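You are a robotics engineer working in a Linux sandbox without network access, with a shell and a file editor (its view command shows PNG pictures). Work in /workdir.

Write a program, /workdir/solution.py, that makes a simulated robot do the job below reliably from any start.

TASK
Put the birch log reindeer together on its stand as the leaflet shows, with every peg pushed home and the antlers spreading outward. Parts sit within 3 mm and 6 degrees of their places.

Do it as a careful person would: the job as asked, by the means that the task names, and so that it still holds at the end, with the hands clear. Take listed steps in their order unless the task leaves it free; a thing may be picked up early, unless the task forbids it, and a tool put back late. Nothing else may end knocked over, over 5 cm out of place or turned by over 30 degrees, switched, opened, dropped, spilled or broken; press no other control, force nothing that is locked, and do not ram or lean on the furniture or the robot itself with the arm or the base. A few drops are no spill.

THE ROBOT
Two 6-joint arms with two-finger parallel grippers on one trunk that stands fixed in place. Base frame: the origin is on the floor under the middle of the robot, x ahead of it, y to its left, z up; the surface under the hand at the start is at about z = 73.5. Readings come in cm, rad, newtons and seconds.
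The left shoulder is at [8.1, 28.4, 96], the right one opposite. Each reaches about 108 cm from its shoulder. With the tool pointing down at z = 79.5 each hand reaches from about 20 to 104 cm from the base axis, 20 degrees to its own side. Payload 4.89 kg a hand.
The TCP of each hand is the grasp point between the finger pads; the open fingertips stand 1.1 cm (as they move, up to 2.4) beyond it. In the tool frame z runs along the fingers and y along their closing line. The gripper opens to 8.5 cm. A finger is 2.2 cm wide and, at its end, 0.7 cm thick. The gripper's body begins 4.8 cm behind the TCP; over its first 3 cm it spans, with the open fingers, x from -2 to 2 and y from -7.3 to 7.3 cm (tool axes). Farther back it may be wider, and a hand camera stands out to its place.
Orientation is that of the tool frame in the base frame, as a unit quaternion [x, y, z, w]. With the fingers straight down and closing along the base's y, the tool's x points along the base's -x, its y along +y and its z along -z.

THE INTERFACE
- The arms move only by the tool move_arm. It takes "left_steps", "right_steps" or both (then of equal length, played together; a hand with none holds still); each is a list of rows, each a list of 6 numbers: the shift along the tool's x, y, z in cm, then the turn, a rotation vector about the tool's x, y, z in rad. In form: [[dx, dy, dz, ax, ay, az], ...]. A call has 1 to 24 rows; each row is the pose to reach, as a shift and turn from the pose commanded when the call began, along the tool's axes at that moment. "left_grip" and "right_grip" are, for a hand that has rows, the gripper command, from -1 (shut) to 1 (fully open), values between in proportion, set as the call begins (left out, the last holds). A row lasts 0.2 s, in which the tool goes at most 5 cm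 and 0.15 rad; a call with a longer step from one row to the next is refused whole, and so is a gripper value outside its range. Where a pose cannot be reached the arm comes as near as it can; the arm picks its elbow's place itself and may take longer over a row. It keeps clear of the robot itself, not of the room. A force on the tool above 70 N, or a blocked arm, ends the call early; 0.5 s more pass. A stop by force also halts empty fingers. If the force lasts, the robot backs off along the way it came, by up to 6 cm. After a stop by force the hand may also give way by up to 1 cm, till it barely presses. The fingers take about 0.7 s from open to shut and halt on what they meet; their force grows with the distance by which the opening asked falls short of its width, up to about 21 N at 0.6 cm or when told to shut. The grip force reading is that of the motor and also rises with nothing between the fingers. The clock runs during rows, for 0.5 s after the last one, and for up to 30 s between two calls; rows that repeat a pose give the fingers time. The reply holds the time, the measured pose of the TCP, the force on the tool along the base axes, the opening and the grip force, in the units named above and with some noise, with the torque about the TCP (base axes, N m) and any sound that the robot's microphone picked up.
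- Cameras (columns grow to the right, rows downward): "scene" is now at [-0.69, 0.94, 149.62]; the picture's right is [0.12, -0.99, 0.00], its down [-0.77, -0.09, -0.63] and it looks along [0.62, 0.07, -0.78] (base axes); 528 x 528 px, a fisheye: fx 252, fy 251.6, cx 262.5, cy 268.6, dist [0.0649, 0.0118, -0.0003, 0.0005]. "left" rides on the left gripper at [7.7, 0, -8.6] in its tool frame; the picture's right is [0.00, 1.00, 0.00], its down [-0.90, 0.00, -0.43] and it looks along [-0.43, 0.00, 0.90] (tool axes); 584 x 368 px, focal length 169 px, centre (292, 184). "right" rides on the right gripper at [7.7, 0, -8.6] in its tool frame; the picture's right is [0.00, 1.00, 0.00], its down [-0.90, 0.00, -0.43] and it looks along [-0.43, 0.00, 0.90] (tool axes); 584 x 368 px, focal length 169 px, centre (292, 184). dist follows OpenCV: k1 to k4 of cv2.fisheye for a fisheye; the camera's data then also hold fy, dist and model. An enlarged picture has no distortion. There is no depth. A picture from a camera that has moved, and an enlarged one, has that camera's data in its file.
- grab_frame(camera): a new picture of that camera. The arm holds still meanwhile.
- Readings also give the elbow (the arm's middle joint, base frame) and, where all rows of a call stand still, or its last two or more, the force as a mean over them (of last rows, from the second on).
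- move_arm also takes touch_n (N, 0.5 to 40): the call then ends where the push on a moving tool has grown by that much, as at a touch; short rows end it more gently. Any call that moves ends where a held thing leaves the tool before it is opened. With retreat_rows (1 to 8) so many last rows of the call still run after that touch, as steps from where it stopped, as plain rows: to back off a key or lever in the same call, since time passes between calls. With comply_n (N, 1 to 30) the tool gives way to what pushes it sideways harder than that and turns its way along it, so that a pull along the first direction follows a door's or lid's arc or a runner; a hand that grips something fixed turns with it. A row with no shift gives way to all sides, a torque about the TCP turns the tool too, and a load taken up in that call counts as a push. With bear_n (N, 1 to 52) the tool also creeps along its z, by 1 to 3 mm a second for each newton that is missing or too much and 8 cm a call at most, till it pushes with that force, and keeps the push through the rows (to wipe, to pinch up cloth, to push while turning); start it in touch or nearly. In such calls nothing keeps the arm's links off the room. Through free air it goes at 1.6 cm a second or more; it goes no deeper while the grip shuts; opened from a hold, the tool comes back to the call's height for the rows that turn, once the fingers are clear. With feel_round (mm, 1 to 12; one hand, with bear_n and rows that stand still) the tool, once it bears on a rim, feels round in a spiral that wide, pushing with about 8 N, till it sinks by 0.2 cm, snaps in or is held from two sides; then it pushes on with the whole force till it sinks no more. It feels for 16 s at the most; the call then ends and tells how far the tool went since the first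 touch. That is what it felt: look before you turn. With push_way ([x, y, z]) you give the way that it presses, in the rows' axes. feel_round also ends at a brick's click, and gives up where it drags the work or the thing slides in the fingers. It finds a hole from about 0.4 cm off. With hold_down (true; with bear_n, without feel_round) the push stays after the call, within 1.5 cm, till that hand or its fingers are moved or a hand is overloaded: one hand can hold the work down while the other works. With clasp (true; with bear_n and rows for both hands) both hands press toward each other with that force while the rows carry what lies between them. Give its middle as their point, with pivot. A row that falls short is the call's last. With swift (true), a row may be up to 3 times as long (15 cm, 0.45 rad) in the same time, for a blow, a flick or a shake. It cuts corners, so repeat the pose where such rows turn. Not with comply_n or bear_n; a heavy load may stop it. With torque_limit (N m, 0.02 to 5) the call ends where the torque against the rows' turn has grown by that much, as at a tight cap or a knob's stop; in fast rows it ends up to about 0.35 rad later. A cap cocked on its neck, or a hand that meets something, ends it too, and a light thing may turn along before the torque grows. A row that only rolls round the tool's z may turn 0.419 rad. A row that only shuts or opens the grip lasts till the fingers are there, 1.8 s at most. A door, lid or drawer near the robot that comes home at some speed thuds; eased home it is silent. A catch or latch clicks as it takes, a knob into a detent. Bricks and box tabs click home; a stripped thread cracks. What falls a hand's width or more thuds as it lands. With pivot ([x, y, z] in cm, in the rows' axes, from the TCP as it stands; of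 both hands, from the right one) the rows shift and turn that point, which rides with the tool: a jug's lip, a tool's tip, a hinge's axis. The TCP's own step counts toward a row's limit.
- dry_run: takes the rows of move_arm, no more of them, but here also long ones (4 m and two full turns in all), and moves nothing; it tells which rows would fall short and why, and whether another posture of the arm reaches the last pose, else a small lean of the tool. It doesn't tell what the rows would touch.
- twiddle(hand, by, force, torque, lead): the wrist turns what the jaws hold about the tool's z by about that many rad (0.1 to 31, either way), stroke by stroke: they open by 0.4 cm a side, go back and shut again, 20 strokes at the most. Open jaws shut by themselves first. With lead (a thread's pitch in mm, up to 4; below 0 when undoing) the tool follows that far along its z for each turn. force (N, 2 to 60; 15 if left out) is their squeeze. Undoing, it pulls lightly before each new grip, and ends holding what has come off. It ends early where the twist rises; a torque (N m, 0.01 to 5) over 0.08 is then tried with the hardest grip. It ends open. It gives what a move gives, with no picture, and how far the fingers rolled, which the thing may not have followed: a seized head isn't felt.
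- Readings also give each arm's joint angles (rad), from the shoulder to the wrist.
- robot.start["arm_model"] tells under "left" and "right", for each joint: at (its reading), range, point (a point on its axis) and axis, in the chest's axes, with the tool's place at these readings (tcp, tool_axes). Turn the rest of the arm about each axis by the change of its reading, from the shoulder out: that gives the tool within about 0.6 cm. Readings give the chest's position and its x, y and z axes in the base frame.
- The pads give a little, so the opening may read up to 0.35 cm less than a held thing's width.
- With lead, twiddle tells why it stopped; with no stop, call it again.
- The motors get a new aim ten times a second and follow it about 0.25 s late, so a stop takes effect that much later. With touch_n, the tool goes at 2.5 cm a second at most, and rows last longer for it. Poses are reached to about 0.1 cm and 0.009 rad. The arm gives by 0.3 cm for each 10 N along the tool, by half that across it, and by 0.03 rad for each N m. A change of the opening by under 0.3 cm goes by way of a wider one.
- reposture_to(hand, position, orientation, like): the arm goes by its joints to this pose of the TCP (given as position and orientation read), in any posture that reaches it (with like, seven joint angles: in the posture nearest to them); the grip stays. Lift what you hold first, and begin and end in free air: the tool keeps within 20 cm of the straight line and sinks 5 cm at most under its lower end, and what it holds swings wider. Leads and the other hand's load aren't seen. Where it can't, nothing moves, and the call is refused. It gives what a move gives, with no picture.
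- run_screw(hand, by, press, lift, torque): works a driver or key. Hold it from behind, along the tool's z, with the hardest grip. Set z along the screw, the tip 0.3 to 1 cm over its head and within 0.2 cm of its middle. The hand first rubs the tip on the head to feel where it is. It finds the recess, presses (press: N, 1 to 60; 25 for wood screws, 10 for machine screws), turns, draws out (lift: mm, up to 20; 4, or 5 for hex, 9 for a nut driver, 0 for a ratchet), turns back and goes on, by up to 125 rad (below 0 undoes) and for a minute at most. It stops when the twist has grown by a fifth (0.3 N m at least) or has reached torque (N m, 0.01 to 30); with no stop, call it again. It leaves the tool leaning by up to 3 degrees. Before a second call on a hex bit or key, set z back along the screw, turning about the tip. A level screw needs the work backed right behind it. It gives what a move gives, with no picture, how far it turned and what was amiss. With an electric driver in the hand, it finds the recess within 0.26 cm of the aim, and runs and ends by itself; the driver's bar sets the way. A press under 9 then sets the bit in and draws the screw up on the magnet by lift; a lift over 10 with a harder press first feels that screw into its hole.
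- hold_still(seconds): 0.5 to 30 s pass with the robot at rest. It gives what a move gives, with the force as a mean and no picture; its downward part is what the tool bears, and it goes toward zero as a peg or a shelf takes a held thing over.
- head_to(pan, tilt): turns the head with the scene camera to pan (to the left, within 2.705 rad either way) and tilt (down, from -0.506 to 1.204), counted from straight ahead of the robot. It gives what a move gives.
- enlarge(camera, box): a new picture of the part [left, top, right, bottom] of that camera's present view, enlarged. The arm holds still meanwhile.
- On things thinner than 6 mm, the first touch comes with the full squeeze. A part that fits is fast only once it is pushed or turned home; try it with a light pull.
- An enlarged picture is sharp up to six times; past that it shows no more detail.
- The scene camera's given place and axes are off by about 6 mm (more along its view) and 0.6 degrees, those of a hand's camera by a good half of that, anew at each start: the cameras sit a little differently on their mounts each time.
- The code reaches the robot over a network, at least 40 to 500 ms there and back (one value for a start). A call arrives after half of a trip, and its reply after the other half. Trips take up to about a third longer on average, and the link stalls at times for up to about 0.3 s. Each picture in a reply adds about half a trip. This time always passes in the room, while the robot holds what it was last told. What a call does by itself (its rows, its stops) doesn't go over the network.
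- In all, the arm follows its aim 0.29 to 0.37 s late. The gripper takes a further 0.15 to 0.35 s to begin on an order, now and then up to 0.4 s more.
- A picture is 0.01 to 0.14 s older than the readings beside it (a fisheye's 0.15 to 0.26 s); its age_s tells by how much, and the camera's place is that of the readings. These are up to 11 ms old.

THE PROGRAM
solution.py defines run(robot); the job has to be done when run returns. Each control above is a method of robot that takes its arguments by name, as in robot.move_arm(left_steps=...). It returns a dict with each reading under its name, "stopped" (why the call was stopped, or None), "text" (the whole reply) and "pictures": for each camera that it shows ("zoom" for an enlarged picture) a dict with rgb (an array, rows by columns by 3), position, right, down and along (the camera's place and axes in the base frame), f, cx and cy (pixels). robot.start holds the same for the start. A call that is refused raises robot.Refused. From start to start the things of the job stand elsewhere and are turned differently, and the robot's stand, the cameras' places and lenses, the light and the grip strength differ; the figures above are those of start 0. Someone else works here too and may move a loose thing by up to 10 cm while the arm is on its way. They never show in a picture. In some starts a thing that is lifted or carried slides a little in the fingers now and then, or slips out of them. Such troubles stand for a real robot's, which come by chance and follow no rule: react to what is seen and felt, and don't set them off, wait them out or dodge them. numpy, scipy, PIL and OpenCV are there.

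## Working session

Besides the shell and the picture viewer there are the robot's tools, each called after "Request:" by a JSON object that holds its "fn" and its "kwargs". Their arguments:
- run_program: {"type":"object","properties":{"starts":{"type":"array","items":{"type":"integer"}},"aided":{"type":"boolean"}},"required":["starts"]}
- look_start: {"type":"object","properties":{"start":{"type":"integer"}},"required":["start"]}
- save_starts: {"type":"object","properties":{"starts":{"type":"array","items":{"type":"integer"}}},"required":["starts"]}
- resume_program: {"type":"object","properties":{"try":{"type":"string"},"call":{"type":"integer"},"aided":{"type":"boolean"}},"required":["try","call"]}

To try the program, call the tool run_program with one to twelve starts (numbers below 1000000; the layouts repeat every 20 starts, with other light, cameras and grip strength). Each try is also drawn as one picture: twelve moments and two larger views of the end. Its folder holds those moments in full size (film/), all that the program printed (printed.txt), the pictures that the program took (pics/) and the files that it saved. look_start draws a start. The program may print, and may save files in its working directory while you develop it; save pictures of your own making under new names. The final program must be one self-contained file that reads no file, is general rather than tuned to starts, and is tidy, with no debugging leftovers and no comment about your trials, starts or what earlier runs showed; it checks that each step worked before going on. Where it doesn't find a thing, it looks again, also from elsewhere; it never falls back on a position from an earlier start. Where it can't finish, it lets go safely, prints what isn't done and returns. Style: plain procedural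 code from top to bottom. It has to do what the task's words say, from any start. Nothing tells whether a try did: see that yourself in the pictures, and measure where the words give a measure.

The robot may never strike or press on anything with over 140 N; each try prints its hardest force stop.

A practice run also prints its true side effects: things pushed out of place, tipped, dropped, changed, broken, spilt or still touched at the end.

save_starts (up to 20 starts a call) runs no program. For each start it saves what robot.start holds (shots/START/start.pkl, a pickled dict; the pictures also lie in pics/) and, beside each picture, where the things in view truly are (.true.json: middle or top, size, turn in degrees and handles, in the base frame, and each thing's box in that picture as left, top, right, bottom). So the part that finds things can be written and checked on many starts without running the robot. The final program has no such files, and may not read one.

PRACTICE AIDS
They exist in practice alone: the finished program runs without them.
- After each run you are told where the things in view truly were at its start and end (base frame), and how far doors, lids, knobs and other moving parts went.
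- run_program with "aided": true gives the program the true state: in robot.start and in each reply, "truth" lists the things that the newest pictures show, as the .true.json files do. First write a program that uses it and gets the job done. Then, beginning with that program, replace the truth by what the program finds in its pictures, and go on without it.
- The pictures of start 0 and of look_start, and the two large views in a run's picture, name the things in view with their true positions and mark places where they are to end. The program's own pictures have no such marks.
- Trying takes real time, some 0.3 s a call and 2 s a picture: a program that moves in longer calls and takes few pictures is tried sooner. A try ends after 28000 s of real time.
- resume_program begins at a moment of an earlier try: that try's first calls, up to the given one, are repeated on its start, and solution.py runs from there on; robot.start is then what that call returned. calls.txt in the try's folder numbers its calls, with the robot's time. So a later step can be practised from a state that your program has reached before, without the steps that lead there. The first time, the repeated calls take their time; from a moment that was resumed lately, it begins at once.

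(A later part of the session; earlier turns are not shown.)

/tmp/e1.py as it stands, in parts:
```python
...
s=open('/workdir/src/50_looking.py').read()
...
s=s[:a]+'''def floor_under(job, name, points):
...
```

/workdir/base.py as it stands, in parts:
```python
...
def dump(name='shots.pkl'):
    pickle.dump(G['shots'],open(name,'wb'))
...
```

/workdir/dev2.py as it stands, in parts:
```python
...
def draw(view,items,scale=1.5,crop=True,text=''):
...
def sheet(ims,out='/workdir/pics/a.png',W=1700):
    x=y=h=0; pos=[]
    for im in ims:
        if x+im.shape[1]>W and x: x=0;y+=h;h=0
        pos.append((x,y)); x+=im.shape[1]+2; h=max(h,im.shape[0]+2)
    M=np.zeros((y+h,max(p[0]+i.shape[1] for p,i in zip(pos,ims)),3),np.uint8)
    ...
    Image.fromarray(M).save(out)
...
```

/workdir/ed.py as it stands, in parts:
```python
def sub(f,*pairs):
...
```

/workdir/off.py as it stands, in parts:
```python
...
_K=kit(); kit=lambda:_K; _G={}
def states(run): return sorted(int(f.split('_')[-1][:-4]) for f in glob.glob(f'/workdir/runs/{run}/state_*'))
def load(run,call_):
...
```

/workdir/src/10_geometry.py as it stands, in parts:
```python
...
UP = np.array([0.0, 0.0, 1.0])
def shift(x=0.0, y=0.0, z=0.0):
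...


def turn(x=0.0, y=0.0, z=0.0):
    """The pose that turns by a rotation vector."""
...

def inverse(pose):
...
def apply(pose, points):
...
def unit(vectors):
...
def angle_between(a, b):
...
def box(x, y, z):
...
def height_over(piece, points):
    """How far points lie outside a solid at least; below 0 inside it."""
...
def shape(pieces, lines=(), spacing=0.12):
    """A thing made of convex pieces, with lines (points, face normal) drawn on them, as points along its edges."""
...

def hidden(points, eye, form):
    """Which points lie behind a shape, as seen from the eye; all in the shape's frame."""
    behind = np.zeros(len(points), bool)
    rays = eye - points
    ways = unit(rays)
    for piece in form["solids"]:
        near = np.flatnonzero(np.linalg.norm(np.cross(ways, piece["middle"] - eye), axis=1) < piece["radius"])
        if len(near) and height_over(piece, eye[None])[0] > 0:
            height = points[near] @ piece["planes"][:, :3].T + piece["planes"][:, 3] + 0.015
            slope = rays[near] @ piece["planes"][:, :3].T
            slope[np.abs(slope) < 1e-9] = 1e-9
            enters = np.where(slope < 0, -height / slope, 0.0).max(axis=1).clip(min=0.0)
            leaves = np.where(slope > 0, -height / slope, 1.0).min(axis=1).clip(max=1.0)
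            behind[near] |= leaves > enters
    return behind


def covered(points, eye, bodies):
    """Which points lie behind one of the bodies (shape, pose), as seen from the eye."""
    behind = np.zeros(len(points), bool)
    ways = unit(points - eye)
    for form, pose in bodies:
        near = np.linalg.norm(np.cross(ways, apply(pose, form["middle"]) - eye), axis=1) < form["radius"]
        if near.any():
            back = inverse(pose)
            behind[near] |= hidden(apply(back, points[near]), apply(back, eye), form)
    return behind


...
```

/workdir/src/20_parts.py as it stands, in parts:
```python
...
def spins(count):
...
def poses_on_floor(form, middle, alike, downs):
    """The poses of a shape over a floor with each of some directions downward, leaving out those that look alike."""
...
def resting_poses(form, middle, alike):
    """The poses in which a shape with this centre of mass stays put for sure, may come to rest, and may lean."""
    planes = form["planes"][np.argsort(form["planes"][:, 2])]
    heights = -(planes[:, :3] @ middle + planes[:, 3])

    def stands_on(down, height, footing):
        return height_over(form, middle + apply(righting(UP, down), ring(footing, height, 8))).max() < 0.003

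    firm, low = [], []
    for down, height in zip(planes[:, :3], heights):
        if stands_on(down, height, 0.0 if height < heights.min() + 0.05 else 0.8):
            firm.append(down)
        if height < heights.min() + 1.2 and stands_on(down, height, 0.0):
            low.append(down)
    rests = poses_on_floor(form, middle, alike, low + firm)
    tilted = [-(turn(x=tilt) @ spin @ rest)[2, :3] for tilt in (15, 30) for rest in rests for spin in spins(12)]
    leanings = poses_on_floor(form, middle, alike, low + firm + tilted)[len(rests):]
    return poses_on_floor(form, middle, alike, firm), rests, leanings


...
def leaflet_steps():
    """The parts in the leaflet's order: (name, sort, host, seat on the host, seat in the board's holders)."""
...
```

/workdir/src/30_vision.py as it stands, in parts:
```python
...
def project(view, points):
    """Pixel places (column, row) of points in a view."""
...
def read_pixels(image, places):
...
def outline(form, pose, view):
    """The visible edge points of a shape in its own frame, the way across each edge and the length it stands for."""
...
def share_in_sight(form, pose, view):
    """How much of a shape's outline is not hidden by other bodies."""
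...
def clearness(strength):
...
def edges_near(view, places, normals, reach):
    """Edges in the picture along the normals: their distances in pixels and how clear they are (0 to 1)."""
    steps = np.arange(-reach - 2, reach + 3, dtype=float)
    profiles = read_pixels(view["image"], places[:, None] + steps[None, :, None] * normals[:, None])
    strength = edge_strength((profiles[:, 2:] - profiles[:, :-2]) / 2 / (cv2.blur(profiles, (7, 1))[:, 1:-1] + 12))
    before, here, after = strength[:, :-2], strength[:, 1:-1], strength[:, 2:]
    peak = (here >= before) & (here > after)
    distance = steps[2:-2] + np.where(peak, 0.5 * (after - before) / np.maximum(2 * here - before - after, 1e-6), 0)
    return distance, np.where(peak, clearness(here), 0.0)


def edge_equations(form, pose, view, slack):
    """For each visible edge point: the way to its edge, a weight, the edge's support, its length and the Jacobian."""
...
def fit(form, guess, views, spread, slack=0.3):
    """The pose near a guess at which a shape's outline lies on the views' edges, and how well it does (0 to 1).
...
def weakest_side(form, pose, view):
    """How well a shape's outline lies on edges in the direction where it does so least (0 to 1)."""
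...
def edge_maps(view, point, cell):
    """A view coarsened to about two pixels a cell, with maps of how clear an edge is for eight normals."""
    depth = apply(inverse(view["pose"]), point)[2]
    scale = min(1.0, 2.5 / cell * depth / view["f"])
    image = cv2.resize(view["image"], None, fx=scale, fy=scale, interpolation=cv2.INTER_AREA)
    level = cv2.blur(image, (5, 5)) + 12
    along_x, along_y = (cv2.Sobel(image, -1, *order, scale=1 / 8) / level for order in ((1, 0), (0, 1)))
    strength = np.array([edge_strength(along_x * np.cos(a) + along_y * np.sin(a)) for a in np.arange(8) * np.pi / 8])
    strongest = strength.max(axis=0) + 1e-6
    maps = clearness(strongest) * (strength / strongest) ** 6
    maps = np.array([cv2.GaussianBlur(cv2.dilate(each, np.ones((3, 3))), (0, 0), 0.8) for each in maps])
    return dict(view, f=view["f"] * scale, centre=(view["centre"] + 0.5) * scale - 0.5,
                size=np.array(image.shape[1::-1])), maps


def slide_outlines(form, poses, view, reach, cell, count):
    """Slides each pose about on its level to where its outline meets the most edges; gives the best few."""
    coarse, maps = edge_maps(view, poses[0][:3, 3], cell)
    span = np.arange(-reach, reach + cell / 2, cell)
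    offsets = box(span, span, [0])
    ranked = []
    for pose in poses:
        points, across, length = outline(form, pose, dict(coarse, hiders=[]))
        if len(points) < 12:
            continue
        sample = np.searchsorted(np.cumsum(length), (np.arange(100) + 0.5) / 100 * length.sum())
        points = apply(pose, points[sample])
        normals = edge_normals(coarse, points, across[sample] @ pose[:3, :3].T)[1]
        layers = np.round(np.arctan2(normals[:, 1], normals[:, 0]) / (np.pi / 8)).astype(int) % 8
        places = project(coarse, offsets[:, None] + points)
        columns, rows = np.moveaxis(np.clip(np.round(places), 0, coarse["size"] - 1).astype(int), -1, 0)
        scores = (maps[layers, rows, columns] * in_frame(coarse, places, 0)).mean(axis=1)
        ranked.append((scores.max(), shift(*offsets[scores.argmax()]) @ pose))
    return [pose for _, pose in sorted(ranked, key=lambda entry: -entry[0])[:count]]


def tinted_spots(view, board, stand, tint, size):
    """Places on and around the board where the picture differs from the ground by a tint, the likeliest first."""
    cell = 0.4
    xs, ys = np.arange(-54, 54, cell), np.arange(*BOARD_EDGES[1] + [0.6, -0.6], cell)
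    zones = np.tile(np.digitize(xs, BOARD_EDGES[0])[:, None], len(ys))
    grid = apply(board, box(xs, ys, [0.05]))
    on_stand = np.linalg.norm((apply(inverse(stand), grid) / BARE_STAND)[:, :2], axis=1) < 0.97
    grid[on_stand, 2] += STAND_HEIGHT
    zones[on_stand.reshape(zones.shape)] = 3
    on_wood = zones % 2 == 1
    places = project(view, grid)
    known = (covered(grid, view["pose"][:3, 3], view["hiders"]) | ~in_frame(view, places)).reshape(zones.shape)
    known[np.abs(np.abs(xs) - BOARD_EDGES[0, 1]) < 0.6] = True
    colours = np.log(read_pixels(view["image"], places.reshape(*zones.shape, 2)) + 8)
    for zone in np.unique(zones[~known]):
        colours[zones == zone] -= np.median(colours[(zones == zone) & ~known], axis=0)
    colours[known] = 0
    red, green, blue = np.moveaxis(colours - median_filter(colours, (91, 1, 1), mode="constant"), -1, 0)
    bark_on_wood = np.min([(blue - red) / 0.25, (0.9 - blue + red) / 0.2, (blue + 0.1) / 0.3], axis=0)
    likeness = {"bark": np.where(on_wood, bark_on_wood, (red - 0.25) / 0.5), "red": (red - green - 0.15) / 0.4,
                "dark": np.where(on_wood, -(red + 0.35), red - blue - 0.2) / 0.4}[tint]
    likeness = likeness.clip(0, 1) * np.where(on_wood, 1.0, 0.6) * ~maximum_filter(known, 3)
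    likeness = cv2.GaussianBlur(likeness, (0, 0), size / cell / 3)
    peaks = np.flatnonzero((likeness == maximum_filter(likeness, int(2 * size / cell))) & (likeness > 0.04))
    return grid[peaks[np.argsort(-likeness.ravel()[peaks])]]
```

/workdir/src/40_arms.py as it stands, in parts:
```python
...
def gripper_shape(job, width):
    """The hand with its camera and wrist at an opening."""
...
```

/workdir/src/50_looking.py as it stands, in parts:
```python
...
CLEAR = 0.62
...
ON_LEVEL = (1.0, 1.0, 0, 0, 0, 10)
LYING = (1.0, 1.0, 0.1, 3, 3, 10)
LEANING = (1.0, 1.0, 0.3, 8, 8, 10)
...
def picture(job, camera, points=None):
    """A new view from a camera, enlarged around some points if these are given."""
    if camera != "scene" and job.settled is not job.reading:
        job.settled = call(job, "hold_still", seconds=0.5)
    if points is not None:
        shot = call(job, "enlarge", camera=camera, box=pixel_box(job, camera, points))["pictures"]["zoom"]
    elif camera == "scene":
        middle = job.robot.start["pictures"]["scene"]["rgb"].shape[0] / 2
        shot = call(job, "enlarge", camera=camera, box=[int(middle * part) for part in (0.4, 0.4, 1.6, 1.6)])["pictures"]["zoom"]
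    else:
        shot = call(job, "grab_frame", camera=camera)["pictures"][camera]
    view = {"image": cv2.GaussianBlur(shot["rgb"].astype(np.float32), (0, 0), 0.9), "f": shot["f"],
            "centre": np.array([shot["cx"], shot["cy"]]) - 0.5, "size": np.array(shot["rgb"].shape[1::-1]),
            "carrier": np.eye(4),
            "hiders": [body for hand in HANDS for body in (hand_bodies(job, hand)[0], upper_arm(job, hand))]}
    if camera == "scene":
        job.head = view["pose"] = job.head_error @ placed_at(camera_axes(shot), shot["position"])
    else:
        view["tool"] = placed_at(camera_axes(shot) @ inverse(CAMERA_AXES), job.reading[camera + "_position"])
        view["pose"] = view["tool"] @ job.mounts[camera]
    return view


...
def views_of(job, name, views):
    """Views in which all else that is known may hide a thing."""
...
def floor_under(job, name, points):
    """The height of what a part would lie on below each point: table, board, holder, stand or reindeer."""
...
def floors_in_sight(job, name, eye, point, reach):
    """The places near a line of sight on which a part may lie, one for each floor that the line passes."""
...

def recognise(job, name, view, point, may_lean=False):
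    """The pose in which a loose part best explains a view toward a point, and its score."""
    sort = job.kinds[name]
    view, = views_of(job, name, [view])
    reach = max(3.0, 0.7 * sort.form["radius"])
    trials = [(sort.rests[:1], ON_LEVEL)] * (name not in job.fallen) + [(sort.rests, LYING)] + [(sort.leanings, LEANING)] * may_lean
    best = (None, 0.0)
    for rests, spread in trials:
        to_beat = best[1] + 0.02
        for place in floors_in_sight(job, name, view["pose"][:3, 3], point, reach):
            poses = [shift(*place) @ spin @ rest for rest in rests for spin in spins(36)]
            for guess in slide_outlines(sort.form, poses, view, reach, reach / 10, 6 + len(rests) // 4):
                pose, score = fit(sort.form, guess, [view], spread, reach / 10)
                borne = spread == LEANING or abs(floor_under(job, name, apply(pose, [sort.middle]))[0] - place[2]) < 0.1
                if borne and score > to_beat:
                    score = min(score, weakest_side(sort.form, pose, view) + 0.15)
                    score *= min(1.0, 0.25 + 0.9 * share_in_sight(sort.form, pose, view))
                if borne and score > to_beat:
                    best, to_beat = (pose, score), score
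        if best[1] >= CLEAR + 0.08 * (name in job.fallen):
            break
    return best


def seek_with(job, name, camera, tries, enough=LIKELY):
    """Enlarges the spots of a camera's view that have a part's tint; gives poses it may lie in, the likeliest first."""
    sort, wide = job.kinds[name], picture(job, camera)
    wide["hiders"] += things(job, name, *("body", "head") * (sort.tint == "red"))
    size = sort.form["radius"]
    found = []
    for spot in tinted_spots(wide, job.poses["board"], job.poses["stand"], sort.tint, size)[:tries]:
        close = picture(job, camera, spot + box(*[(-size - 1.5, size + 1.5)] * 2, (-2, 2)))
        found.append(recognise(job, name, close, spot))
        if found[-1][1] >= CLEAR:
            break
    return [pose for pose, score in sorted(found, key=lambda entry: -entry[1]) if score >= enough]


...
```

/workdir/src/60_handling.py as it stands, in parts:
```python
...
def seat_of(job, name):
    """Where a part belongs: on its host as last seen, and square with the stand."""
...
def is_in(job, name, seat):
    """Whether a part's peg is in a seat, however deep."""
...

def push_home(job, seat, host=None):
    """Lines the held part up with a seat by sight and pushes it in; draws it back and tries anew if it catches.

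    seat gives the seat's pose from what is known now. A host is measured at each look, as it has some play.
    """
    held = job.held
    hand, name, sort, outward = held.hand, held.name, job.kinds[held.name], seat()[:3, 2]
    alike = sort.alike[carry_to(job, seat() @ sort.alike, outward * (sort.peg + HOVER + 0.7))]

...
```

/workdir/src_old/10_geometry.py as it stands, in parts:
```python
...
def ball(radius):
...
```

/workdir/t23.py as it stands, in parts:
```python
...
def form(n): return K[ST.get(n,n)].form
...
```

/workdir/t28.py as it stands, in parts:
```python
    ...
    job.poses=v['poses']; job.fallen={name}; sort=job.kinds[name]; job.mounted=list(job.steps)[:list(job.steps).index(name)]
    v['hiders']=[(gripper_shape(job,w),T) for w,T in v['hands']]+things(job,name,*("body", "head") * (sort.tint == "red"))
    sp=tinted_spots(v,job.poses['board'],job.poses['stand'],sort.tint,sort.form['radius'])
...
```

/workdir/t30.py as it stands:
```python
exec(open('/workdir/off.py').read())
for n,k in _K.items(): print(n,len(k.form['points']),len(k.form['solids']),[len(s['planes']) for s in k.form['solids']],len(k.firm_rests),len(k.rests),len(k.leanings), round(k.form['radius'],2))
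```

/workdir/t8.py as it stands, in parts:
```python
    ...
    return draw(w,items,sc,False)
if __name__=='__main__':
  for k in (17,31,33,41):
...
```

View /workdir/pics/a.png

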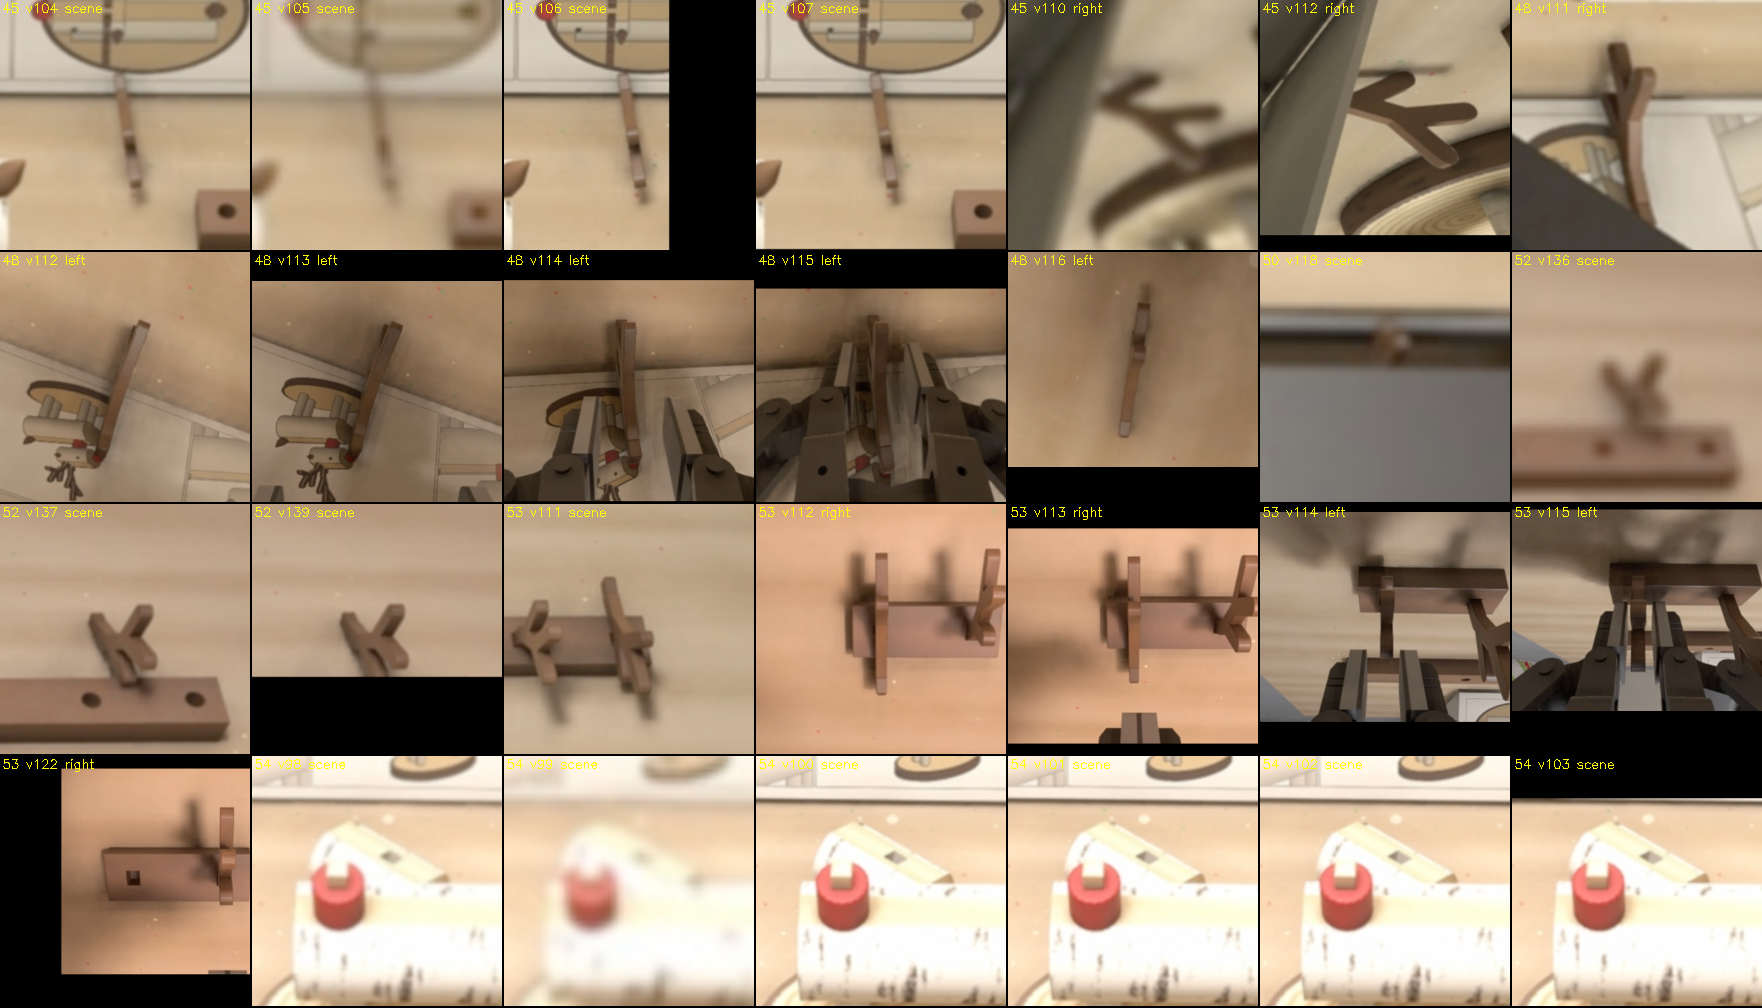

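```bash
cd /workdir; cp -r src src_031; ls runs | sed 's/_start.*//' | sort | uniq -c | tail -14; cat > t33.py <<'E'
exec(open('/workdir/off.py').read())
import os
names=[s[0] for s in leaflet_steps()]
cases=[]
for run in sorted(os.listdir('/workdir/runs')):
    if run<'022' or not os.path.exists(f'runs/{run}/dbg.pkl') or not states(run): continue
    D=pickle.load(open(f'runs/{run}/dbg.pkl','rb')); L=open(f'runs/{run}/log.txt').read().split('\n')
    fitline={}; cur=None; mode=None; dropped=set()
    for l in L:
        w=l.split()
        if len(w)<4: continue
        if w[3] in('seek_with','look_down_on','close_in_on'):
            n=next((n for n in names if n in l),None); cur=n or cur; mode=w[3]
        if 'left the fingers' in l or w[3]=='lower_and_let_go' or w[3]=='drag_clear': dropped.add(next((n for n in names if n in l),cur))
        if w[3].startswith('fit'): fitline[int(w[3][3:])]=(cur,mode,int(w[2][1:]),set(dropped))
    for k,f in enumerate(D['fits']):
        if f['pose'] is None or not np.array_equal(f['pose'][:3,:3],f['guess'][:3,:3]) or np.allclose(f['pose'],f['guess']) or f['name'] in('stand','board','leaflet') or k not in fitline: continue
        name,mode,c,dropped=fitline[k]; vid=f['views'][0][0]
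        if name is None or f['name'] not in name: continue
        word={'nose':'nose','neck':'neck'}.get(f['name'],f['name']); tr={}
        for v in D['views'][:vid+1]:
            for t in v['truth'] or []:
                if word in t['name'].split() and 'holder' not in t['name'] and 'rack' not in t['name']: tr[t['name']]=t
        v=D['views'][vid]
        cases.append(dict(run=run,k=k,name=name,mode=mode,call=c,fallen=name in dropped,view=v,point=f['guess'][:3,3],old=(f['pose'],f['score']),truth=list(tr.values())))
pickle.dump(cases,open('cases.pkl','wb'))
from collections import Counter
print(len(cases),Counter((c['name'].split()[-1] if 'antler' in c['name'] else c['name'].split()[0],c['fallen'],c['mode'],c['view']['cam']=='scene') for c in cases))
print(cases[-1]['truth'])
print({t['name'] for c in cases for t in c['truth']})
E
python t33.py
```

```text
      1 018
      1 019
      1 020
      6 021
      8 022
     12 023
     10 024
      1 025
      1 026
      1 027
      1 028
      1 029
      1 030
     12 031
1528 Counter({('leg', True, 'seek_with', False): 406, ('body', False, 'seek_with', True): 165, ('head', False, 'seek_with', True): 164, ('neck', False, 'seek_with', True): 112, ('neck', True, 'seek_with', False): 111, ('leg', True, 'seek_with', True): 101, ('leg', True, 'look_down_on', False): 66, ('body', False, 'look_down_on', False): 54, ('neck', True, 'look_down_on', False): 46, ('neck', False, 'look_down_on', False): 39, ('neck', True, 'seek_with', True): 36, ('antler', True, 'look_down_on', False): 36, ('head', False, 'look_down_on', False): 35, ('head', True, 'look_down_on', False): 30, ('antler', True, 'seek_with', True): 28, ('body', True, 'look_down_on', False): 27, ('head', True, 'seek_with', True): 21, ('body', True, 'seek_with', True):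 18, ('nose', True, 'look_down_on', False): 11, ('leg', False, 'look_down_on', False): 6, ('head', True, 'seek_with', False): 5, ('nose', True, 'seek_with', True): 4, ('leg', False, 'seek_with', False): 2, ('antler', True, 'seek_with', False): 2, ('nose', False, 'seek_with', False): 1, ('nose', False, 'look_down_on', False): 1, ('nose', True, 'seek_with', False): 1})
[{'name': 'birch log head', 'centre': [51.6, 2.8, 76.6], 'size': [6.2, 5.9, 3.3], 'yaw': -128.0, 'tilt': 157, 'foot_top_z': [73.7, 79.6]}]
{'reindeer neck', 'reindeer nose', 'birch log head', 'birch leg', 'antler', 'birch log body'}
```

```bash
cd /workdir; cat > t33.py <<'E'
exec(open('/workdir/off.py').read())
import os
names=[s[0] for s in leaflet_steps()]
cases=[]
for run in sorted(os.listdir('/workdir/runs')):
    if run<'022' or not os.path.exists(f'runs/{run}/dbg.pkl') or not states(run): continue
    D=pickle.load(open(f'runs/{run}/dbg.pkl','rb')); L=open(f'runs/{run}/log.txt').read().split('\n')
    fitline={}; cur=None; mode=None; dropped=set(); epoch=0; vep={}
    for l in L:
        w=l.split()
        if len(w)<4: continue
        if w[3] in('seek_with','look_down_on','close_in_on'):
            n=next((n for n in names if n in l),None); cur=n or cur; mode=w[3]
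        if 'left the fingers' in l or w[3]=='lower_and_let_go' or w[3]=='drag_clear': dropped.add(next((n for n in names if n in l),cur)); epoch+=1
        if w[3] in('let_go','push_home','pick'): epoch+=1
        if w[3]=='pic': vep[int(w[4])]=epoch
        if w[3].startswith('fit'): fitline[int(w[3][3:])]=(cur,mode,int(w[2][1:]),set(dropped))
    for k,f in enumerate(D['fits']):
        if f['pose'] is None or not np.array_equal(f['pose'][:3,:3],f['guess'][:3,:3]) or np.allclose(f['pose'],f['guess']) or f['name'] in('stand','board','leaflet') or k not in fitline: continue
        name,mode,c,dropped=fitline[k]; vid=f['views'][0][0]
        if name is None or f['name'] not in name: continue
        tr=[]
        for v in sorted(D['views'],key=lambda v:abs(v['id']-vid+.1)):
            if vep[v['id']]!=vep[vid] and not (name not in dropped and v['id']<vid): continue
            for t in v['truth'] or []:
                if f['name'] in t['name'].split() and all(np.linalg.norm(np.subtract(t['centre'],u['centre']))>.5 for u in tr): tr.append(t)
        v=D['views'][vid]; sort=_K[f['name']]; mid=(sort.form['corners'].min(0)+sort.form['corners'].max(0))/2
        others=[apply(T,mid) for n,T in v['poses'].items() if n!=name and f['name'] in n]
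        tr=[t for t in tr if all(np.linalg.norm(o-t['centre'])>.9 for o in others)]
        eye=v['pose'][:3,3]; p=f['guess'][:3,3]
        off=[np.linalg.norm((p+(eye-p)*(t['centre'][2]-p[2])/(eye[2]-p[2])-t['centre'])[:2]) for t in tr]
        cases.append(dict(run=run,k=k,name=name,sort=f['name'],mode=mode,call=c,fallen=name in dropped,view=v,point=p,old=(f['pose'],f['score']),truth=tr[np.argmin(off)] if tr else None,off=min(off) if tr else None))
def err(c,T):
    if T is None or c['truth'] is None: return 99,99
    f=_K[c['sort']].form; mid=(f['corners'].min(0)+f['corners'].max(0))/2
    tilt=angle_between(T[:3,2],UP); d=abs(tilt-c['truth']['tilt'])
    if c['sort'] in('leg','neck'): d=min(d,abs(180-tilt-c['truth']['tilt']))
    return np.linalg.norm(apply(T,mid)-c['truth']['centre']),d
keep=[]; seen={}
for c in cases:
    key=(c['run'],c['name'],c['fallen'],c['mode'],c['view']['cam'],tuple(np.round(c['view']['pose'][:3,3]/2)),tuple(np.round(c['point']/2)))
    if key in seen: continue
    seen[key]=1; keep.append(c)
pickle.dump(keep,open('cases.pkl','wb'))
from collections import Counter
print(len(cases),len(keep))
C=Counter()
for c in keep:
    e=err(c,c['old'][0]); C[c['sort'],c['fallen'],c['mode'][:4],c['view']['cam']=='scene','notruth' if c['truth'] is None else 'pos' if c['off']<4 else 'neg', 'right' if e[0]<.8 and e[1]<15 else 'near' if e[0]<2.5 else 'wrong', c['old'][1]>=.45]+=1
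for k in sorted(C): print(k,C[k])
E
python t33.py
```

```text
1528 726
('antler', True, 'look', False, 'neg', 'wrong', np.False_) 2
('antler', True, 'look', False, 'neg', 'wrong', np.True_) 20
('antler', True, 'look', False, 'pos', 'near', np.True_) 4
('antler', True, 'look', False, 'pos', 'right', np.True_) 8
('antler', True, 'seek', False, 'neg', 'wrong', np.False_) 1
('antler', True, 'seek', False, 'pos', 'wrong', np.False_) 1
('antler', True, 'seek', True, 'neg', 'wrong', np.False_) 19
('antler', True, 'seek', True, 'neg', 'wrong', np.True_) 1
('antler', True, 'seek', True, 'pos', 'near', np.False_) 1
('antler', True, 'seek', True, 'pos', 'near', np.True_) 1
('antler', True, 'seek', True, 'pos', 'right', np.True_) 3
('body', False, 'look', False, 'neg', 'wrong', np.True_) 4
('body', False, 'look', False, 'pos', 'right', np.True_) 38
('body', False, 'seek', True, 'neg', 'wrong', np.False_) 24
('body', False, 'seek', True, 'neg', 'wrong', np.True_) 1
('body', False, 'seek', True, 'pos', 'right', np.True_) 40
('body', False, 'seek', True, 'pos', 'wrong', np.True_) 1
('body', True, 'look', False, 'pos', 'near', np.True_) 1
('body', True, 'look', False, 'pos', 'right', np.True_) 22
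('body', True, 'seek', True, 'neg', 'wrong', np.False_) 4
('body', True, 'seek', True, 'pos', 'near', np.True_) 2
('body', True, 'seek', True, 'pos', 'right', np.True_) 8
('body', True, 'seek', True, 'pos', 'wrong', np.True_) 1
('head', False, 'look', False, 'pos', 'right', np.True_) 35
('head', False, 'seek', True, 'neg', 'wrong', np.False_) 19
('head', False, 'seek', True, 'pos', 'right', np.True_) 44
('head', True, 'look', False, 'neg', 'wrong', np.False_) 1
('head', True, 'look', False, 'pos', 'right', np.True_) 24
('head', True, 'seek', False, 'neg', 'wrong', np.False_) 4
('head', True, 'seek', False, 'pos', 'near', np.True_) 1
('head', True, 'seek', True, 'neg', 'wrong', np.False_) 4
('head', True, 'seek', True, 'pos', 'near', np.False_) 1
('head', True, 'seek', True, 'pos', 'right', np.True_) 12
('leg', False, 'look', False, 'pos', 'right', np.True_) 6
('leg', False, 'seek', False, 'neg', 'wrong', np.False_) 2
('leg', True, 'look', False, 'neg', 'wrong', np.False_) 2
('leg', True, 'look', False, 'pos', 'near', np.False_) 1
('leg', True, 'look', False, 'pos', 'right', np.True_) 29
('leg', True, 'look', False, 'pos', 'wrong', np.False_) 5
('leg', True, 'seek', False, 'neg', 'wrong', np.False_) 124
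('leg', True, 'seek', False, 'pos', 'right', np.True_) 7
('leg', True, 'seek', False, 'pos', 'wrong', np.False_) 14
('leg', True, 'seek', True, 'neg', 'wrong', np.False_) 9
('leg', True, 'seek', True, 'pos', 'right', np.True_) 11
('leg', True, 'seek', True, 'pos', 'wrong', np.False_) 1
('neck', False, 'look', False, 'neg', 'near', np.False_) 1
('neck', False, 'look', False, 'pos', 'right', np.True_) 38
('neck', False, 'seek', True, 'pos', 'right', np.True_) 44
('neck', True, 'look', False, 'neg', 'wrong', np.False_) 3
('neck', True, 'look', False, 'pos', 'right', np.True_) 20
('neck', True, 'seek', False, 'neg', 'wrong', np.False_) 16
('neck', True, 'seek', False, 'pos', 'right', np.True_) 1
('neck', True, 'seek', False, 'pos', 'wrong', np.False_) 12
('neck', True, 'seek', True, 'pos', 'right', np.True_) 8
('neck', True, 'seek', True, 'pos', 'wrong', np.False_) 2
('nose', False, 'look', False, 'pos', 'right', np.True_) 1
('nose', False, 'seek', False, 'pos', 'right', np.True_) 1
('nose', True, 'look', False, 'pos', 'near', np.True_) 1
('nose', True, 'look', False, 'pos', 'right', np.True_) 10
('nose', True, 'seek', False, 'pos', 'right', np.True_) 1
('nose', True, 'seek', True, 'pos', 'right', np.True_) 4
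```

```bash
cd /workdir; cat ed.py; cat > t34.py <<'E'
# t34.py TAG FILTER [part nparts]
exec(open('/workdir/off.py').read())
src=open('t33.py').read(); exec(src[src.index('def err'):src.index('keep=[]')])
cases=pickle.load(open('cases.pkl','rb')); order=[s[0] for s in leaflet_steps()]
def setup(c):
    st=states(c['run']); job=load(c['run'],max([s for s in st if s<=c['call']] or st[:1]))
    v=dict(c['view']); v['image']=cv2.imdecode(v['jpg'],1).astype(np.float32); job.poses=dict(v['poses']); job.fallen={c['name']} if c['fallen'] else set()
    job.mounted=[n for n in order if n!=c['name'] and n in job.poses and (job.steps[n].host=='stand' or job.steps[n].host in job.poses) and is_in(job,n,seat_of(job,n))]
    v['hiders']=[(gripper_shape(job,w),T) for w,T in v['hands']]
    return job,v
def label(c,T):
    e=err(c,T); return 'right' if e[0]<.8 and e[1]<15 else 'near' if e[0]<2.5 else 'wrong'
def kindof(c): return 'notruth' if c['truth'] is None else 'pos' if c['off']<4 else 'neg'
if __name__=='__main__' and len(sys.argv)>2:
    sel=[i for i,c in enumerate(cases) if eval(sys.argv[2])]
    if len(sys.argv)>3: sel=sel[int(sys.argv[3])::2]
    out={}
    for i in sel:
        c=cases[i]; job,v=setup(c); t=time.process_time()
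        T,s=recognise(job,c['name'],v,c['point'],c['mode']!='seek_with' or c['fallen'] and globals().get('SEEKLEAN',0))
        out[i]=(T,s,time.process_time()-t)
    pickle.dump(out,open('res_%s_%s.pkl'%(sys.argv[1],sys.argv[3] if len(sys.argv)>3 else 0),'wb'))
E
cat > t35.py <<'E'
# report TAG [v]
import sys; A=sys.argv[1:]; sys.argv=sys.argv[:1]
exec(open('/workdir/t34.py').read())
R={}
for f in glob.glob('res_%s_*.pkl'%A[0]): R.update(pickle.load(open(f,'rb')))
G={}
for i,(T,s,t) in sorted(R.items()):
    c=cases[i]; G.setdefault((c['sort'],'F' if c['fallen'] else '-',c['mode'][:4],'scene' if c['view']['cam']=='scene' else 'hand'),[]).append((i,c,T,s,t))
for k,g in sorted(G.items()):
    print(*k,'n',len(g),'time mean %.1f max %.1f'%(np.mean([x[4] for x in g]),max(x[4] for x in g)))
    for lab in('right','near','wrong'):
        new=sorted((round(s,2),i) for i,c,T,s,t in g if label(c,T)==lab); old=sorted(round(c['old'][1],2) for i,c,T,s,t in g if label(c,c['old'][0])==lab)
        if lab=='wrong': new,old=new[::-1],old[::-1]
        if new or old: print('    ',lab,len(new),' '.join('%.2f#%d'%x for x in new[:6]),' | old',len(old),*old[:5])
    m=[i for i,c,T,s,t in g if kindof(c)=='pos' and (label(c,T)=='wrong' or s<.45)]
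    if m: print('     missed',m)
if len(A)>1:
    ims=[]
    for i in eval(A[1]):
        c=cases[i]; job,v=setup(c); v,=views_of(job,c['name'],[v]); T,s,t=R[i]
        if T is None: continue
        im=draw(v,[(_K[c['sort']].form,T)],1.0,True); f=min(2,330/max(im.shape[:2])); im=cv2.resize(im,None,fx=f,fy=f,interpolation=cv2.INTER_AREA); cv2.putText(im,'#%d %.2f %s'%(i,s,label(c,T)),(2,12),0,.42,(255,255,0)); ims.append(im)
    sheet(ims)
E
cat > rt <<'E'
#!/bin/bash
cd /workdir; rm -f res_$1_*.pkl; export OMP_NUM_THREADS=1 OPENBLAS_NUM_THREADS=1
python t34.py $1 "$2" 0 & python t34.py $1 "$2" 1; wait; python t35.py $1
E
chmod +x rt
export PYTHONPATH=/workdir; python - <<'E'
from ed import sub
sub(30,'''    steps = np.arange(-reach - 2, reach + 3, dtype=float)
    profiles = read_pixels(view["image"], places[:, None] + steps[None, :, None] * normals[:, None])
''','''    steps = np.arange(-reach - 2, reach + 3, dtype=float)
    spots = places[:, None] + steps[None, :, None] * normals[:, None]
    profiles = read_pixels(view["image"], spots)
''','''    return distance, np.where(peak, clearness(here), 0.0)
''','''    return distance, np.where(peak, clearness(here), 0.0) * read_pixels(view["unclaimed"], spots[:, 2:-2])
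''','''    maps = clearness(strongest) * (strength / strongest) ** 6
''','''    maps = clearness(strongest) * (strength / strongest) ** 6 * cv2.resize(view["unclaimed"], image.shape[1::-1])
''')
s=open('/workdir/src/30_vision.py').read()
a=s.index('def slide_outlines'); b=s.index('def tinted_spots')
s=s[:a]+'''def slide_outlines(form, poses, view, reach, cell, count):
    """Slides each pose about on its level to where its outline meets the most edges; gives the best few."""
    coarse, maps = edge_maps(view, poses[0][:3, 3], cell)
    maps = np.pad(maps, ((0, 0), (1, 1), (1, 1)))
    span = np.arange(-reach, reach + cell / 2, cell)
    offsets = box(span, span, [0])
    lens = np.vstack([np.c_[coarse["f"] * np.eye(2), coarse["centre"] + 1.5], UP]) @ view["pose"][:3, :3].T
    slides = (lens @ offsets.T).astype(np.float32)[:, :, None]
    outlines, ranked = {}, []
    for pose in poses:
        side = tuple(np.round(5 * unit(apply(inverse(pose), view["pose"][:3, 3]) - form["middle"])))
        if side not in outlines:
            points, across, length = outline(form, pose, dict(coarse, hiders=[]))
            if len(points) < 12:
                continue
            sample = np.searchsorted(np.cumsum(length), (np.arange(80) + 0.5) / 80 * length.sum())
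            outlines[side] = points[sample], np.cross(across[sample], apply(inverse(pose), view["pose"][:3, 3]) - points[sample])
        points, tangents = outlines[side]
        seen, way = lens @ (apply(pose, points) - view["pose"][:3, 3]).T, lens @ pose[:3, :3] @ tangents.T
        layers = np.round(np.arctan2(*(way[:2] * seen[2] - seen[:2] * way[2])) / (-np.pi / 8)).astype(np.int32) % 8
        columns, rows, depths = slides + seen.astype(np.float32)[:, None]
        columns, rows = ((each / depths).clip(0, most + 1).astype(np.int32) for each, most in zip((columns, rows), coarse["size"]))
        scores = maps.take((layers * maps.shape[1] + rows) * maps.shape[2] + columns).mean(axis=1)
        ranked.append((scores.max(), shift(*offsets[scores.argmax()]) @ pose))
    return [pose for _, pose in sorted(ranked, key=lambda entry: -entry[0])[:count]]


def without_known_edges(view, point):
    """A view toward a point in which the outlines of the bodies known to stand there do not count as edges."""
    free = np.ones(view["unclaimed"].shape, np.uint8)
    for body in view["hiders"]:
        points = outline(*body, dict(view, hiders=[other for other in view["hiders"] if other is not body]))[0]
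        free[tuple(np.round(project(view, apply(body[1], points))).astype(int).T[::-1])] = 0
    gap = cv2.distanceTransform(free, cv2.DIST_L2, 3) / view["f"] * np.linalg.norm(point - view["pose"][:3, 3])
    return dict(view, unclaimed=(gap > 0.2).astype(np.float32))


'''+s[b:]
open('/workdir/src/30_vision.py','w').write(s)
sub(50,'''"carrier": np.eye(4),
            "hiders"''','''"carrier": np.eye(4), "unclaimed": np.ones(shot["rgb"].shape[:2], np.float32),
            "hiders"''')
s=open('/workdir/src/50_looking.py').read()
a=s.index('def recognise'); b=s.index('def seek_with')
s=s[:a]+'''def recognise(job, name, view, point, may_lean=False):
    """The pose in which a loose part best explains a view toward a point, and its score."""
    sort = job.kinds[name]
    view = without_known_edges(*views_of(job, name, [view]), point)
    reach = max(3.0, 0.7 * sort.form["radius"])
    places = floors_in_sight(job, name, view["pose"][:3, 3], point, reach)
    trials = [(sort.rests[:1], ON_LEVEL)] * (name not in job.fallen) + [(sort.rests, LYING)] + [(sort.leanings, LEANING)] * may_lean
    best = (None, 0.0)
    for rests, spread in trials:
        to_beat = best[1] + 0.02
        turned = [spin @ rest for rest in rests for spin in spins(36)]
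        for place in places:
            for guess in slide_outlines(sort.form, shift(*place) @ turned, view, reach, reach / 10, 6 + len(rests) // 20):
                pose, score = fit(sort.form, guess, [view], spread, reach / 10)
                borne = spread == LEANING or abs(floor_under(job, name, apply(pose, [sort.middle]))[0] - place[2]) < 0.1
                if borne and score > to_beat:
                    score = min(score, weakest_side(sort.form, pose, view) + 0.15)
                    score *= min(1.0, 0.25 + 0.9 * share_in_sight(sort.form, pose, view))
                if borne and score > to_beat:
                    best, to_beat = (pose, score), score
        if best[1] >= CLEAR + 0.08 * (name in job.fallen):
            break
    return best


'''+s[b:]
open('/workdir/src/50_looking.py','w').write(s)
sub(20,'''    tilted = [-(turn(x=tilt) @ spin @ rest)[2, :3] for tilt in (15, 30) for rest in rests for spin in spins(12)]
    leanings = poses_on_floor(form, middle, alike, low + firm + tilted)[len(rests):]
''','''    any_way = [(spin @ turn(x=tilt))[:3, 2] for tilt in (90, 75, 105, 60, 120, 45, 135, 30, 150, 15, 165, 0, 180) for spin in spins(24)]
    leanings = poses_on_floor(form, middle, alike, low + firm + any_way)[len(rests):]
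''')
E
sed -i "s/    v\['hiders'\]=\[(gripper_shape(job,w),T) for w,T in v\['hands'\]\]/&; v['unclaimed']=np.ones(v['image'].shape[:2],np.float32)/" t34.py
python t30.py; cat > t36.py <<'E'
import sys; A=sys.argv[1:]; sys.argv=sys.argv[:1]
exec(open('/workdir/t34.py').read())
import cProfile,pstats
c=[c for c in cases if c['run']=='031_start45' and c['view']['id']==113][0]; job,v=setup(c)
cProfile.run("print(recognise(job,c['name'],v,c['point'],True))",'/tmp/p'); pstats.Stats('/tmp/p').sort_stats('cumtime').print_stats(16)
print(floors_in_sight(job,c['name'],v['pose'][:3,3],c['point'],3))
E
OMP_NUM_THREADS=1 python t36.py | cut -c1-150
```

```text
def sub(f,*pairs):
    f='/workdir/src/'+[x for x in __import__('os').listdir('/workdir/src') if x.startswith(str(f))][0]
    s=open(f).read()
    for a,b in zip(pairs[::2],pairs[1::2]):
        assert s.count(a)==1,(f,s.count(a),a)
        s=s.replace(a,b)
    open(f,'w').write(s)Traceback (most recent call last):
  File "/workdir/t30.py", line 1, in <module>
    exec(open('/workdir/off.py').read())
    ~~~~^^^^^^^^^^^^^^^^^^^^^^^^^^^^^^^^
  File "<string>", line 1, in <module>
  File "<string>", line 2, in <module>
  File "/workdir/src/10_geometry.py", line 12, in <module>
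    import cv2
ModuleNotFoundError: No module named 'cv2'
Traceback (most recent call last):
  File "/workdir/t36.py", line 2, in <module>
    exec(open('/workdir/t34.py').read())
    ~~~~^^^^^^^^^^^^^^^^^^^^^^^^^^^^^^^^
  File "<string>", line 2, in <module>
  File "<string>", line 1, in <module>
  File "<string>", line 2, in <module>
  File "/workdir/src/10_geometry.py", line 12, in <module>
    import cv2
ModuleNotFoundError: No module named 'cv2'
```

```bash
cd /workdir; echo $PYTHONPATH; python t30.py;  OMP_NUM_THREADS=1 python t36.py | cut -c1-150
```

```text
board 2624 5 [6, 6, 6, 6, 6] 1 1 157 52.6
leaflet 1072 1 [6] 5 5 151 26.64
stand 2086 1 [50] 2 2 78 8.96
leg 3352 2 [122, 74] 1 1 6 4.11
body 4656 2 [36, 50] 3 12 141 7.57
neck 1920 3 [162, 10, 10] 3 4 16 2.25
head 2832 3 [36, 34, 34] 4 10 145 4.14
antler 1211 6 [10, 11, 16, 16, 16, 16] 2 3 154 4.33
nose 2144 2 [290, 50] 1 2 10 1.62
(array([[-0.193, -0.976, -0.1  , 49.632],
       [ 0.861, -0.12 , -0.494,  6.603],
       [ 0.47 , -0.182,  0.864, 87.8  ],
       [ 0.   ,  0.   ,  0.   ,  1.   ]]), np.float64(0.19897950664352443))
Tue Dec 22 06:55:16 2026    /tmp/p

         11874123 function calls (11874103 primitive calls) in 70.797 seconds

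   Ordered by: cumulative time
   List reduced from 250 to 16 due to restriction <16>

   ncalls  tottime  percall  cumtime  percall filename:lineno(function)
        1    0.000    0.000   70.797   70.797 {built-in method builtins.exec}
        1    0.001    0.001   70.796   70.796 <string>:1(<module>)
        1    0.058    0.058   70.795   70.795 /workdir/src/50_looking.py:122(recognise)
     3153    1.421    0.000   37.861    0.012 /workdir/src/30_vision.py:23(outline)
        8    8.094    1.012   35.899    4.487 /workdir/src/30_vision.py:146(slide_outlines)
       76    0.168    0.002   33.145    0.436 /workdir/src/30_vision.py:91(fit)
     1378    0.298    0.000   32.503    0.024 /workdir/src/30_vision.py:74(edge_equations)
    15446    9.274    0.001   26.430    0.002 /workdir/src/10_geometry.py:168(hidden)
     3153    0.989    0.000   21.727    0.007 /workdir/src/10_geometry.py:185(covered)
   322705    7.363    0.000    7.363    0.000 {method 'reduce' of 'numpy.ufunc' objects}
    67824    1.403    0.000    6.230    0.000 /workdir/src/30_vision.py:167(<genexpr>)
    23985    5.920    0.000    5.920    0.000 {method 'take' of 'numpy.ndarray' objects}


[array([54.096,  7.883, 74.383]), array([53.649,  7.905, 76.383]), array([51.326,  8.021, 86.768]), array([50.075,  8.083, 92.249])]
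```

```bash
cd /workdir; python - <<'E'
from ed import sub
sub(10,'''def hidden(points, eye, form):
    """Which points lie behind a shape, as seen from the eye; all in the shape's frame."""
    behind = np.zeros(len(points), bool)
    rays = eye - points
    ways = unit(rays)
    for piece in form["solids"]:
        near = np.flatnonzero(np.linalg.norm(np.cross(ways, piece["middle"] - eye), axis=1) < piece["radius"])
        if len(near) and height_over(piece, eye[None])[0] > 0:
            height = points[near] @ piece["planes"][:, :3].T + piece["planes"][:, 3] + 0.015
            slope = rays[near] @ piece["planes"][:, :3].T
            slope[np.abs(slope) < 1e-9] = 1e-9
            enters = np.where(slope < 0, -height / slope, 0.0).max(axis=1).clip(min=0.0)
            leaves = np.where(slope > 0, -height / slope, 1.0).min(axis=1).clip(max=1.0)
            behind[near] |= leaves > enters
    return behind
''','''def meets_ball(ways, middle, radius):
    """Which lines through the origin, given by their unit directions, pass through a ball."""
    return middle @ middle - (ways @ middle) ** 2 < radius ** 2


def hidden(points, eye, form):
    """Which points lie behind a shape, as seen from the eye; all in the shape's frame."""
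    behind = np.zeros(len(points), bool)
    ways = unit(points - eye)
    for piece in form["solids"]:
        near = np.flatnonzero(meets_ball(ways, piece["middle"] - eye, piece["radius"]) & ~behind)
        normals, offsets = piece["planes"][:, :3], piece["planes"][:, 3:] + 0.015
        eye_over = normals @ eye[:, None] + offsets
        facing = eye_over[:, 0] > 0
        if len(near) and facing.any():
            over = normals @ points[near].T + offsets
            under, beyond = np.minimum(over[facing], 0), np.maximum(over[~facing], 0)
            leaves = (under / (under - eye_over[facing])).min(axis=0)
            enters = (beyond / (beyond - eye_over[~facing] + 1e-9)).max(axis=0, initial=0)
            behind[near] = leaves > enters
    return behind
''','''        near = np.linalg.norm(np.cross(ways, apply(pose, form["middle"]) - eye), axis=1) < form["radius"]
''','''        near = meets_ball(ways, apply(pose, form["middle"]) - eye, form["radius"]) & ~behind
''','''            behind[near] |= hidden(apply(back''','''            behind[near] = hidden(apply(back''')
sub(30,'''def edge_equations(form, pose, view, slack):
    """For each visible edge point: the way to its edge, a weight, the edge's support, its length and the Jacobian."""
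    carrier = view["carrier"]
    points, across, length = outline(form, carrier @ pose, view)
''','''def edge_equations(seen, pose, view, slack):
    """For each point of an outline: the way to its edge, a weight, the edge's support, its length and the Jacobian."""
    carrier = view["carrier"]
    points, across, length = seen
''','''        for _ in range(3):
            terms = np.vstack([edge_equations(form, pose, view, slack) for view in views])
''','''        outlines = [outline(form, view["carrier"] @ pose, view) for view in views]
        for _ in range(3):
            terms = np.vstack([edge_equations(seen, pose, view, slack) for seen, view in zip(outlines, views)])
''','''    terms = edge_equations(form, pose, view, 0.03)
''','''    terms = edge_equations(outline(form, pose, view), pose, view, 0.03)
''')
sub(50,'''    trials = [(sort.rests[:1], ON_LEVEL)] * (name not in job.fallen) + [(sort.rests, LYING)] + [(sort.leanings, LEANING)] * may_lean
    best = (None, 0.0)
    for rests, spread in trials:
        to_beat = best[1] + 0.02
        turned = [spin @ rest for rest in rests for spin in spins(36)]
        for place in places:
            for guess in slide_outlines(sort.form, shift(*place) @ turned, view, reach, reach / 10, 6 + len(rests) // 20):
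                pose, score = fit(sort.form, guess, [view], spread, reach / 10)
''','''    trials = [(sort.rests[:1], ON_LEVEL, 36, reach / 10)] * (name not in job.fallen) + [(sort.rests, LYING, 36, reach / 10)]
    trials += [(sort.leanings, LEANING, 24, reach / 7)] * may_lean
    best = (None, 0.0)
    for rests, spread, count, cell in trials:
        to_beat = best[1] + 0.02
        turned = np.vstack([spins(count) @ rest for rest in rests])
        for place in places:
            for guess in slide_outlines(sort.form, shift(*place) @ turned, view, reach, cell, 6 + len(rests) // 20):
                pose, score = fit(sort.form, guess, [view], spread, cell)
''')
E
cat > t37.py <<'E'
exec(open('/workdir/off.py').read())
s=open('src_031/10_geometry.py').read(); exec(s[s.index('def hidden'):s.index('def covered')].replace('def hidden','def hidden0'))
rng=np.random.default_rng(0)
for n in('antler','head','leg','board','stand'):
    f=_K[n].form; d=0;m=0;t=[0,0]
    for _ in range(20):
        eye=unit(rng.normal(size=3))*20; p=np.vstack([f['points'][::5],rng.normal(size=(200,3))*4])
        t0=time.time(); a=hidden(p,eye,f); t1=time.time(); b=hidden0(p,eye,f); t[0]+=t1-t0; t[1]+=time.time()-t1; d+=(a!=b).sum(); m+=b.sum()
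    print(n,d,m,t)
E
export OMP_NUM_THREADS=1; python t37.py; python t36.py | cut -c1-150
```

```text
antler 0 2523 [0.012891530990600586, 0.02609419822692871]
head 0 6551 [0.011892080307006836, 0.023988008499145508]
leg 0 8937 [0.03223252296447754, 0.0723731517791748]
board 0 7692 [0.01766180992126465, 0.041732072830200195]
stand 0 5900 [0.011141777038574219, 0.02167344093322754]
(array([[-0.15 , -0.983, -0.11 , 53.023],
       [-0.083,  0.123, -0.989,  9.49 ],
       [ 0.985, -0.139, -0.1  , 76.781],
       [ 0.   ,  0.   ,  0.   ,  1.   ]]), np.float64(0.18810851657063188))
Tue Dec 22 06:56:17 2026    /tmp/p

         3423108 function calls (3423088 primitive calls) in 29.076 seconds

   Ordered by: cumulative time
   List reduced from 251 to 16 due to restriction <16>

   ncalls  tottime  percall  cumtime  percall filename:lineno(function)
        1    0.000    0.000   29.076   29.076 {built-in method builtins.exec}
        1    0.000    0.000   29.076   29.076 <string>:1(<module>)
        1    0.018    0.018   29.075   29.075 /workdir/src/50_looking.py:122(recognise)
        8    3.995    0.499   17.472    2.184 /workdir/src/30_vision.py:147(slide_outlines)
       76    0.188    0.002   10.837    0.143 /workdir/src/30_vision.py:91(fit)
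     2275    1.006    0.000   10.284    0.005 /workdir/src/30_vision.py:23(outline)
     6992    3.605    0.001    5.666    0.001 /workdir/src/10_geometry.py:173(hidden)
     1513    0.296    0.000    5.038    0.003 /workdir/src/30_vision.py:74(edge_equations)
     2275    0.284    0.000    3.530    0.002 /workdir/src/10_geometry.py:191(covered)
     1512    0.951    0.001    2.802    0.002 /workdir/src/30_vision.py:62(edges_near)
   156134    2.643    0.000    2.643    0.000 {method 'reduce' of 'numpy.ufunc' objects}
    45648    0.518    0.000    2.341    0.000 /workdir/src/30_vision.py:168(<genexpr>)
    16728    1.905    0.000    1.905    0.000 {method 'take' of 'numpy.ndarray' objects}
    32080    0.556    0.000    1.647    0.000 /workdir/src/10_geometry.py:79(unit)


[array([54.096,  7.883, 74.383]), array([53.649,  7.905, 76.383]), array([51.326,  8.021, 86.768]), array([50.075,  8.083, 92.249])]
```

```bash
cd /workdir; time ./rt a "(c['fallen'] and (c['sort'] not in ('leg',) or kindof(c)=='pos' or i%6==0)) or (not c['fallen'] and (i%5==0 or kindof(c)=='neg' and c['old'][1]>.4))"
```

```text
Still running in the background as job /tmp/bash_jobs.1000/de0b78286bf5 (pid 9142).
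```

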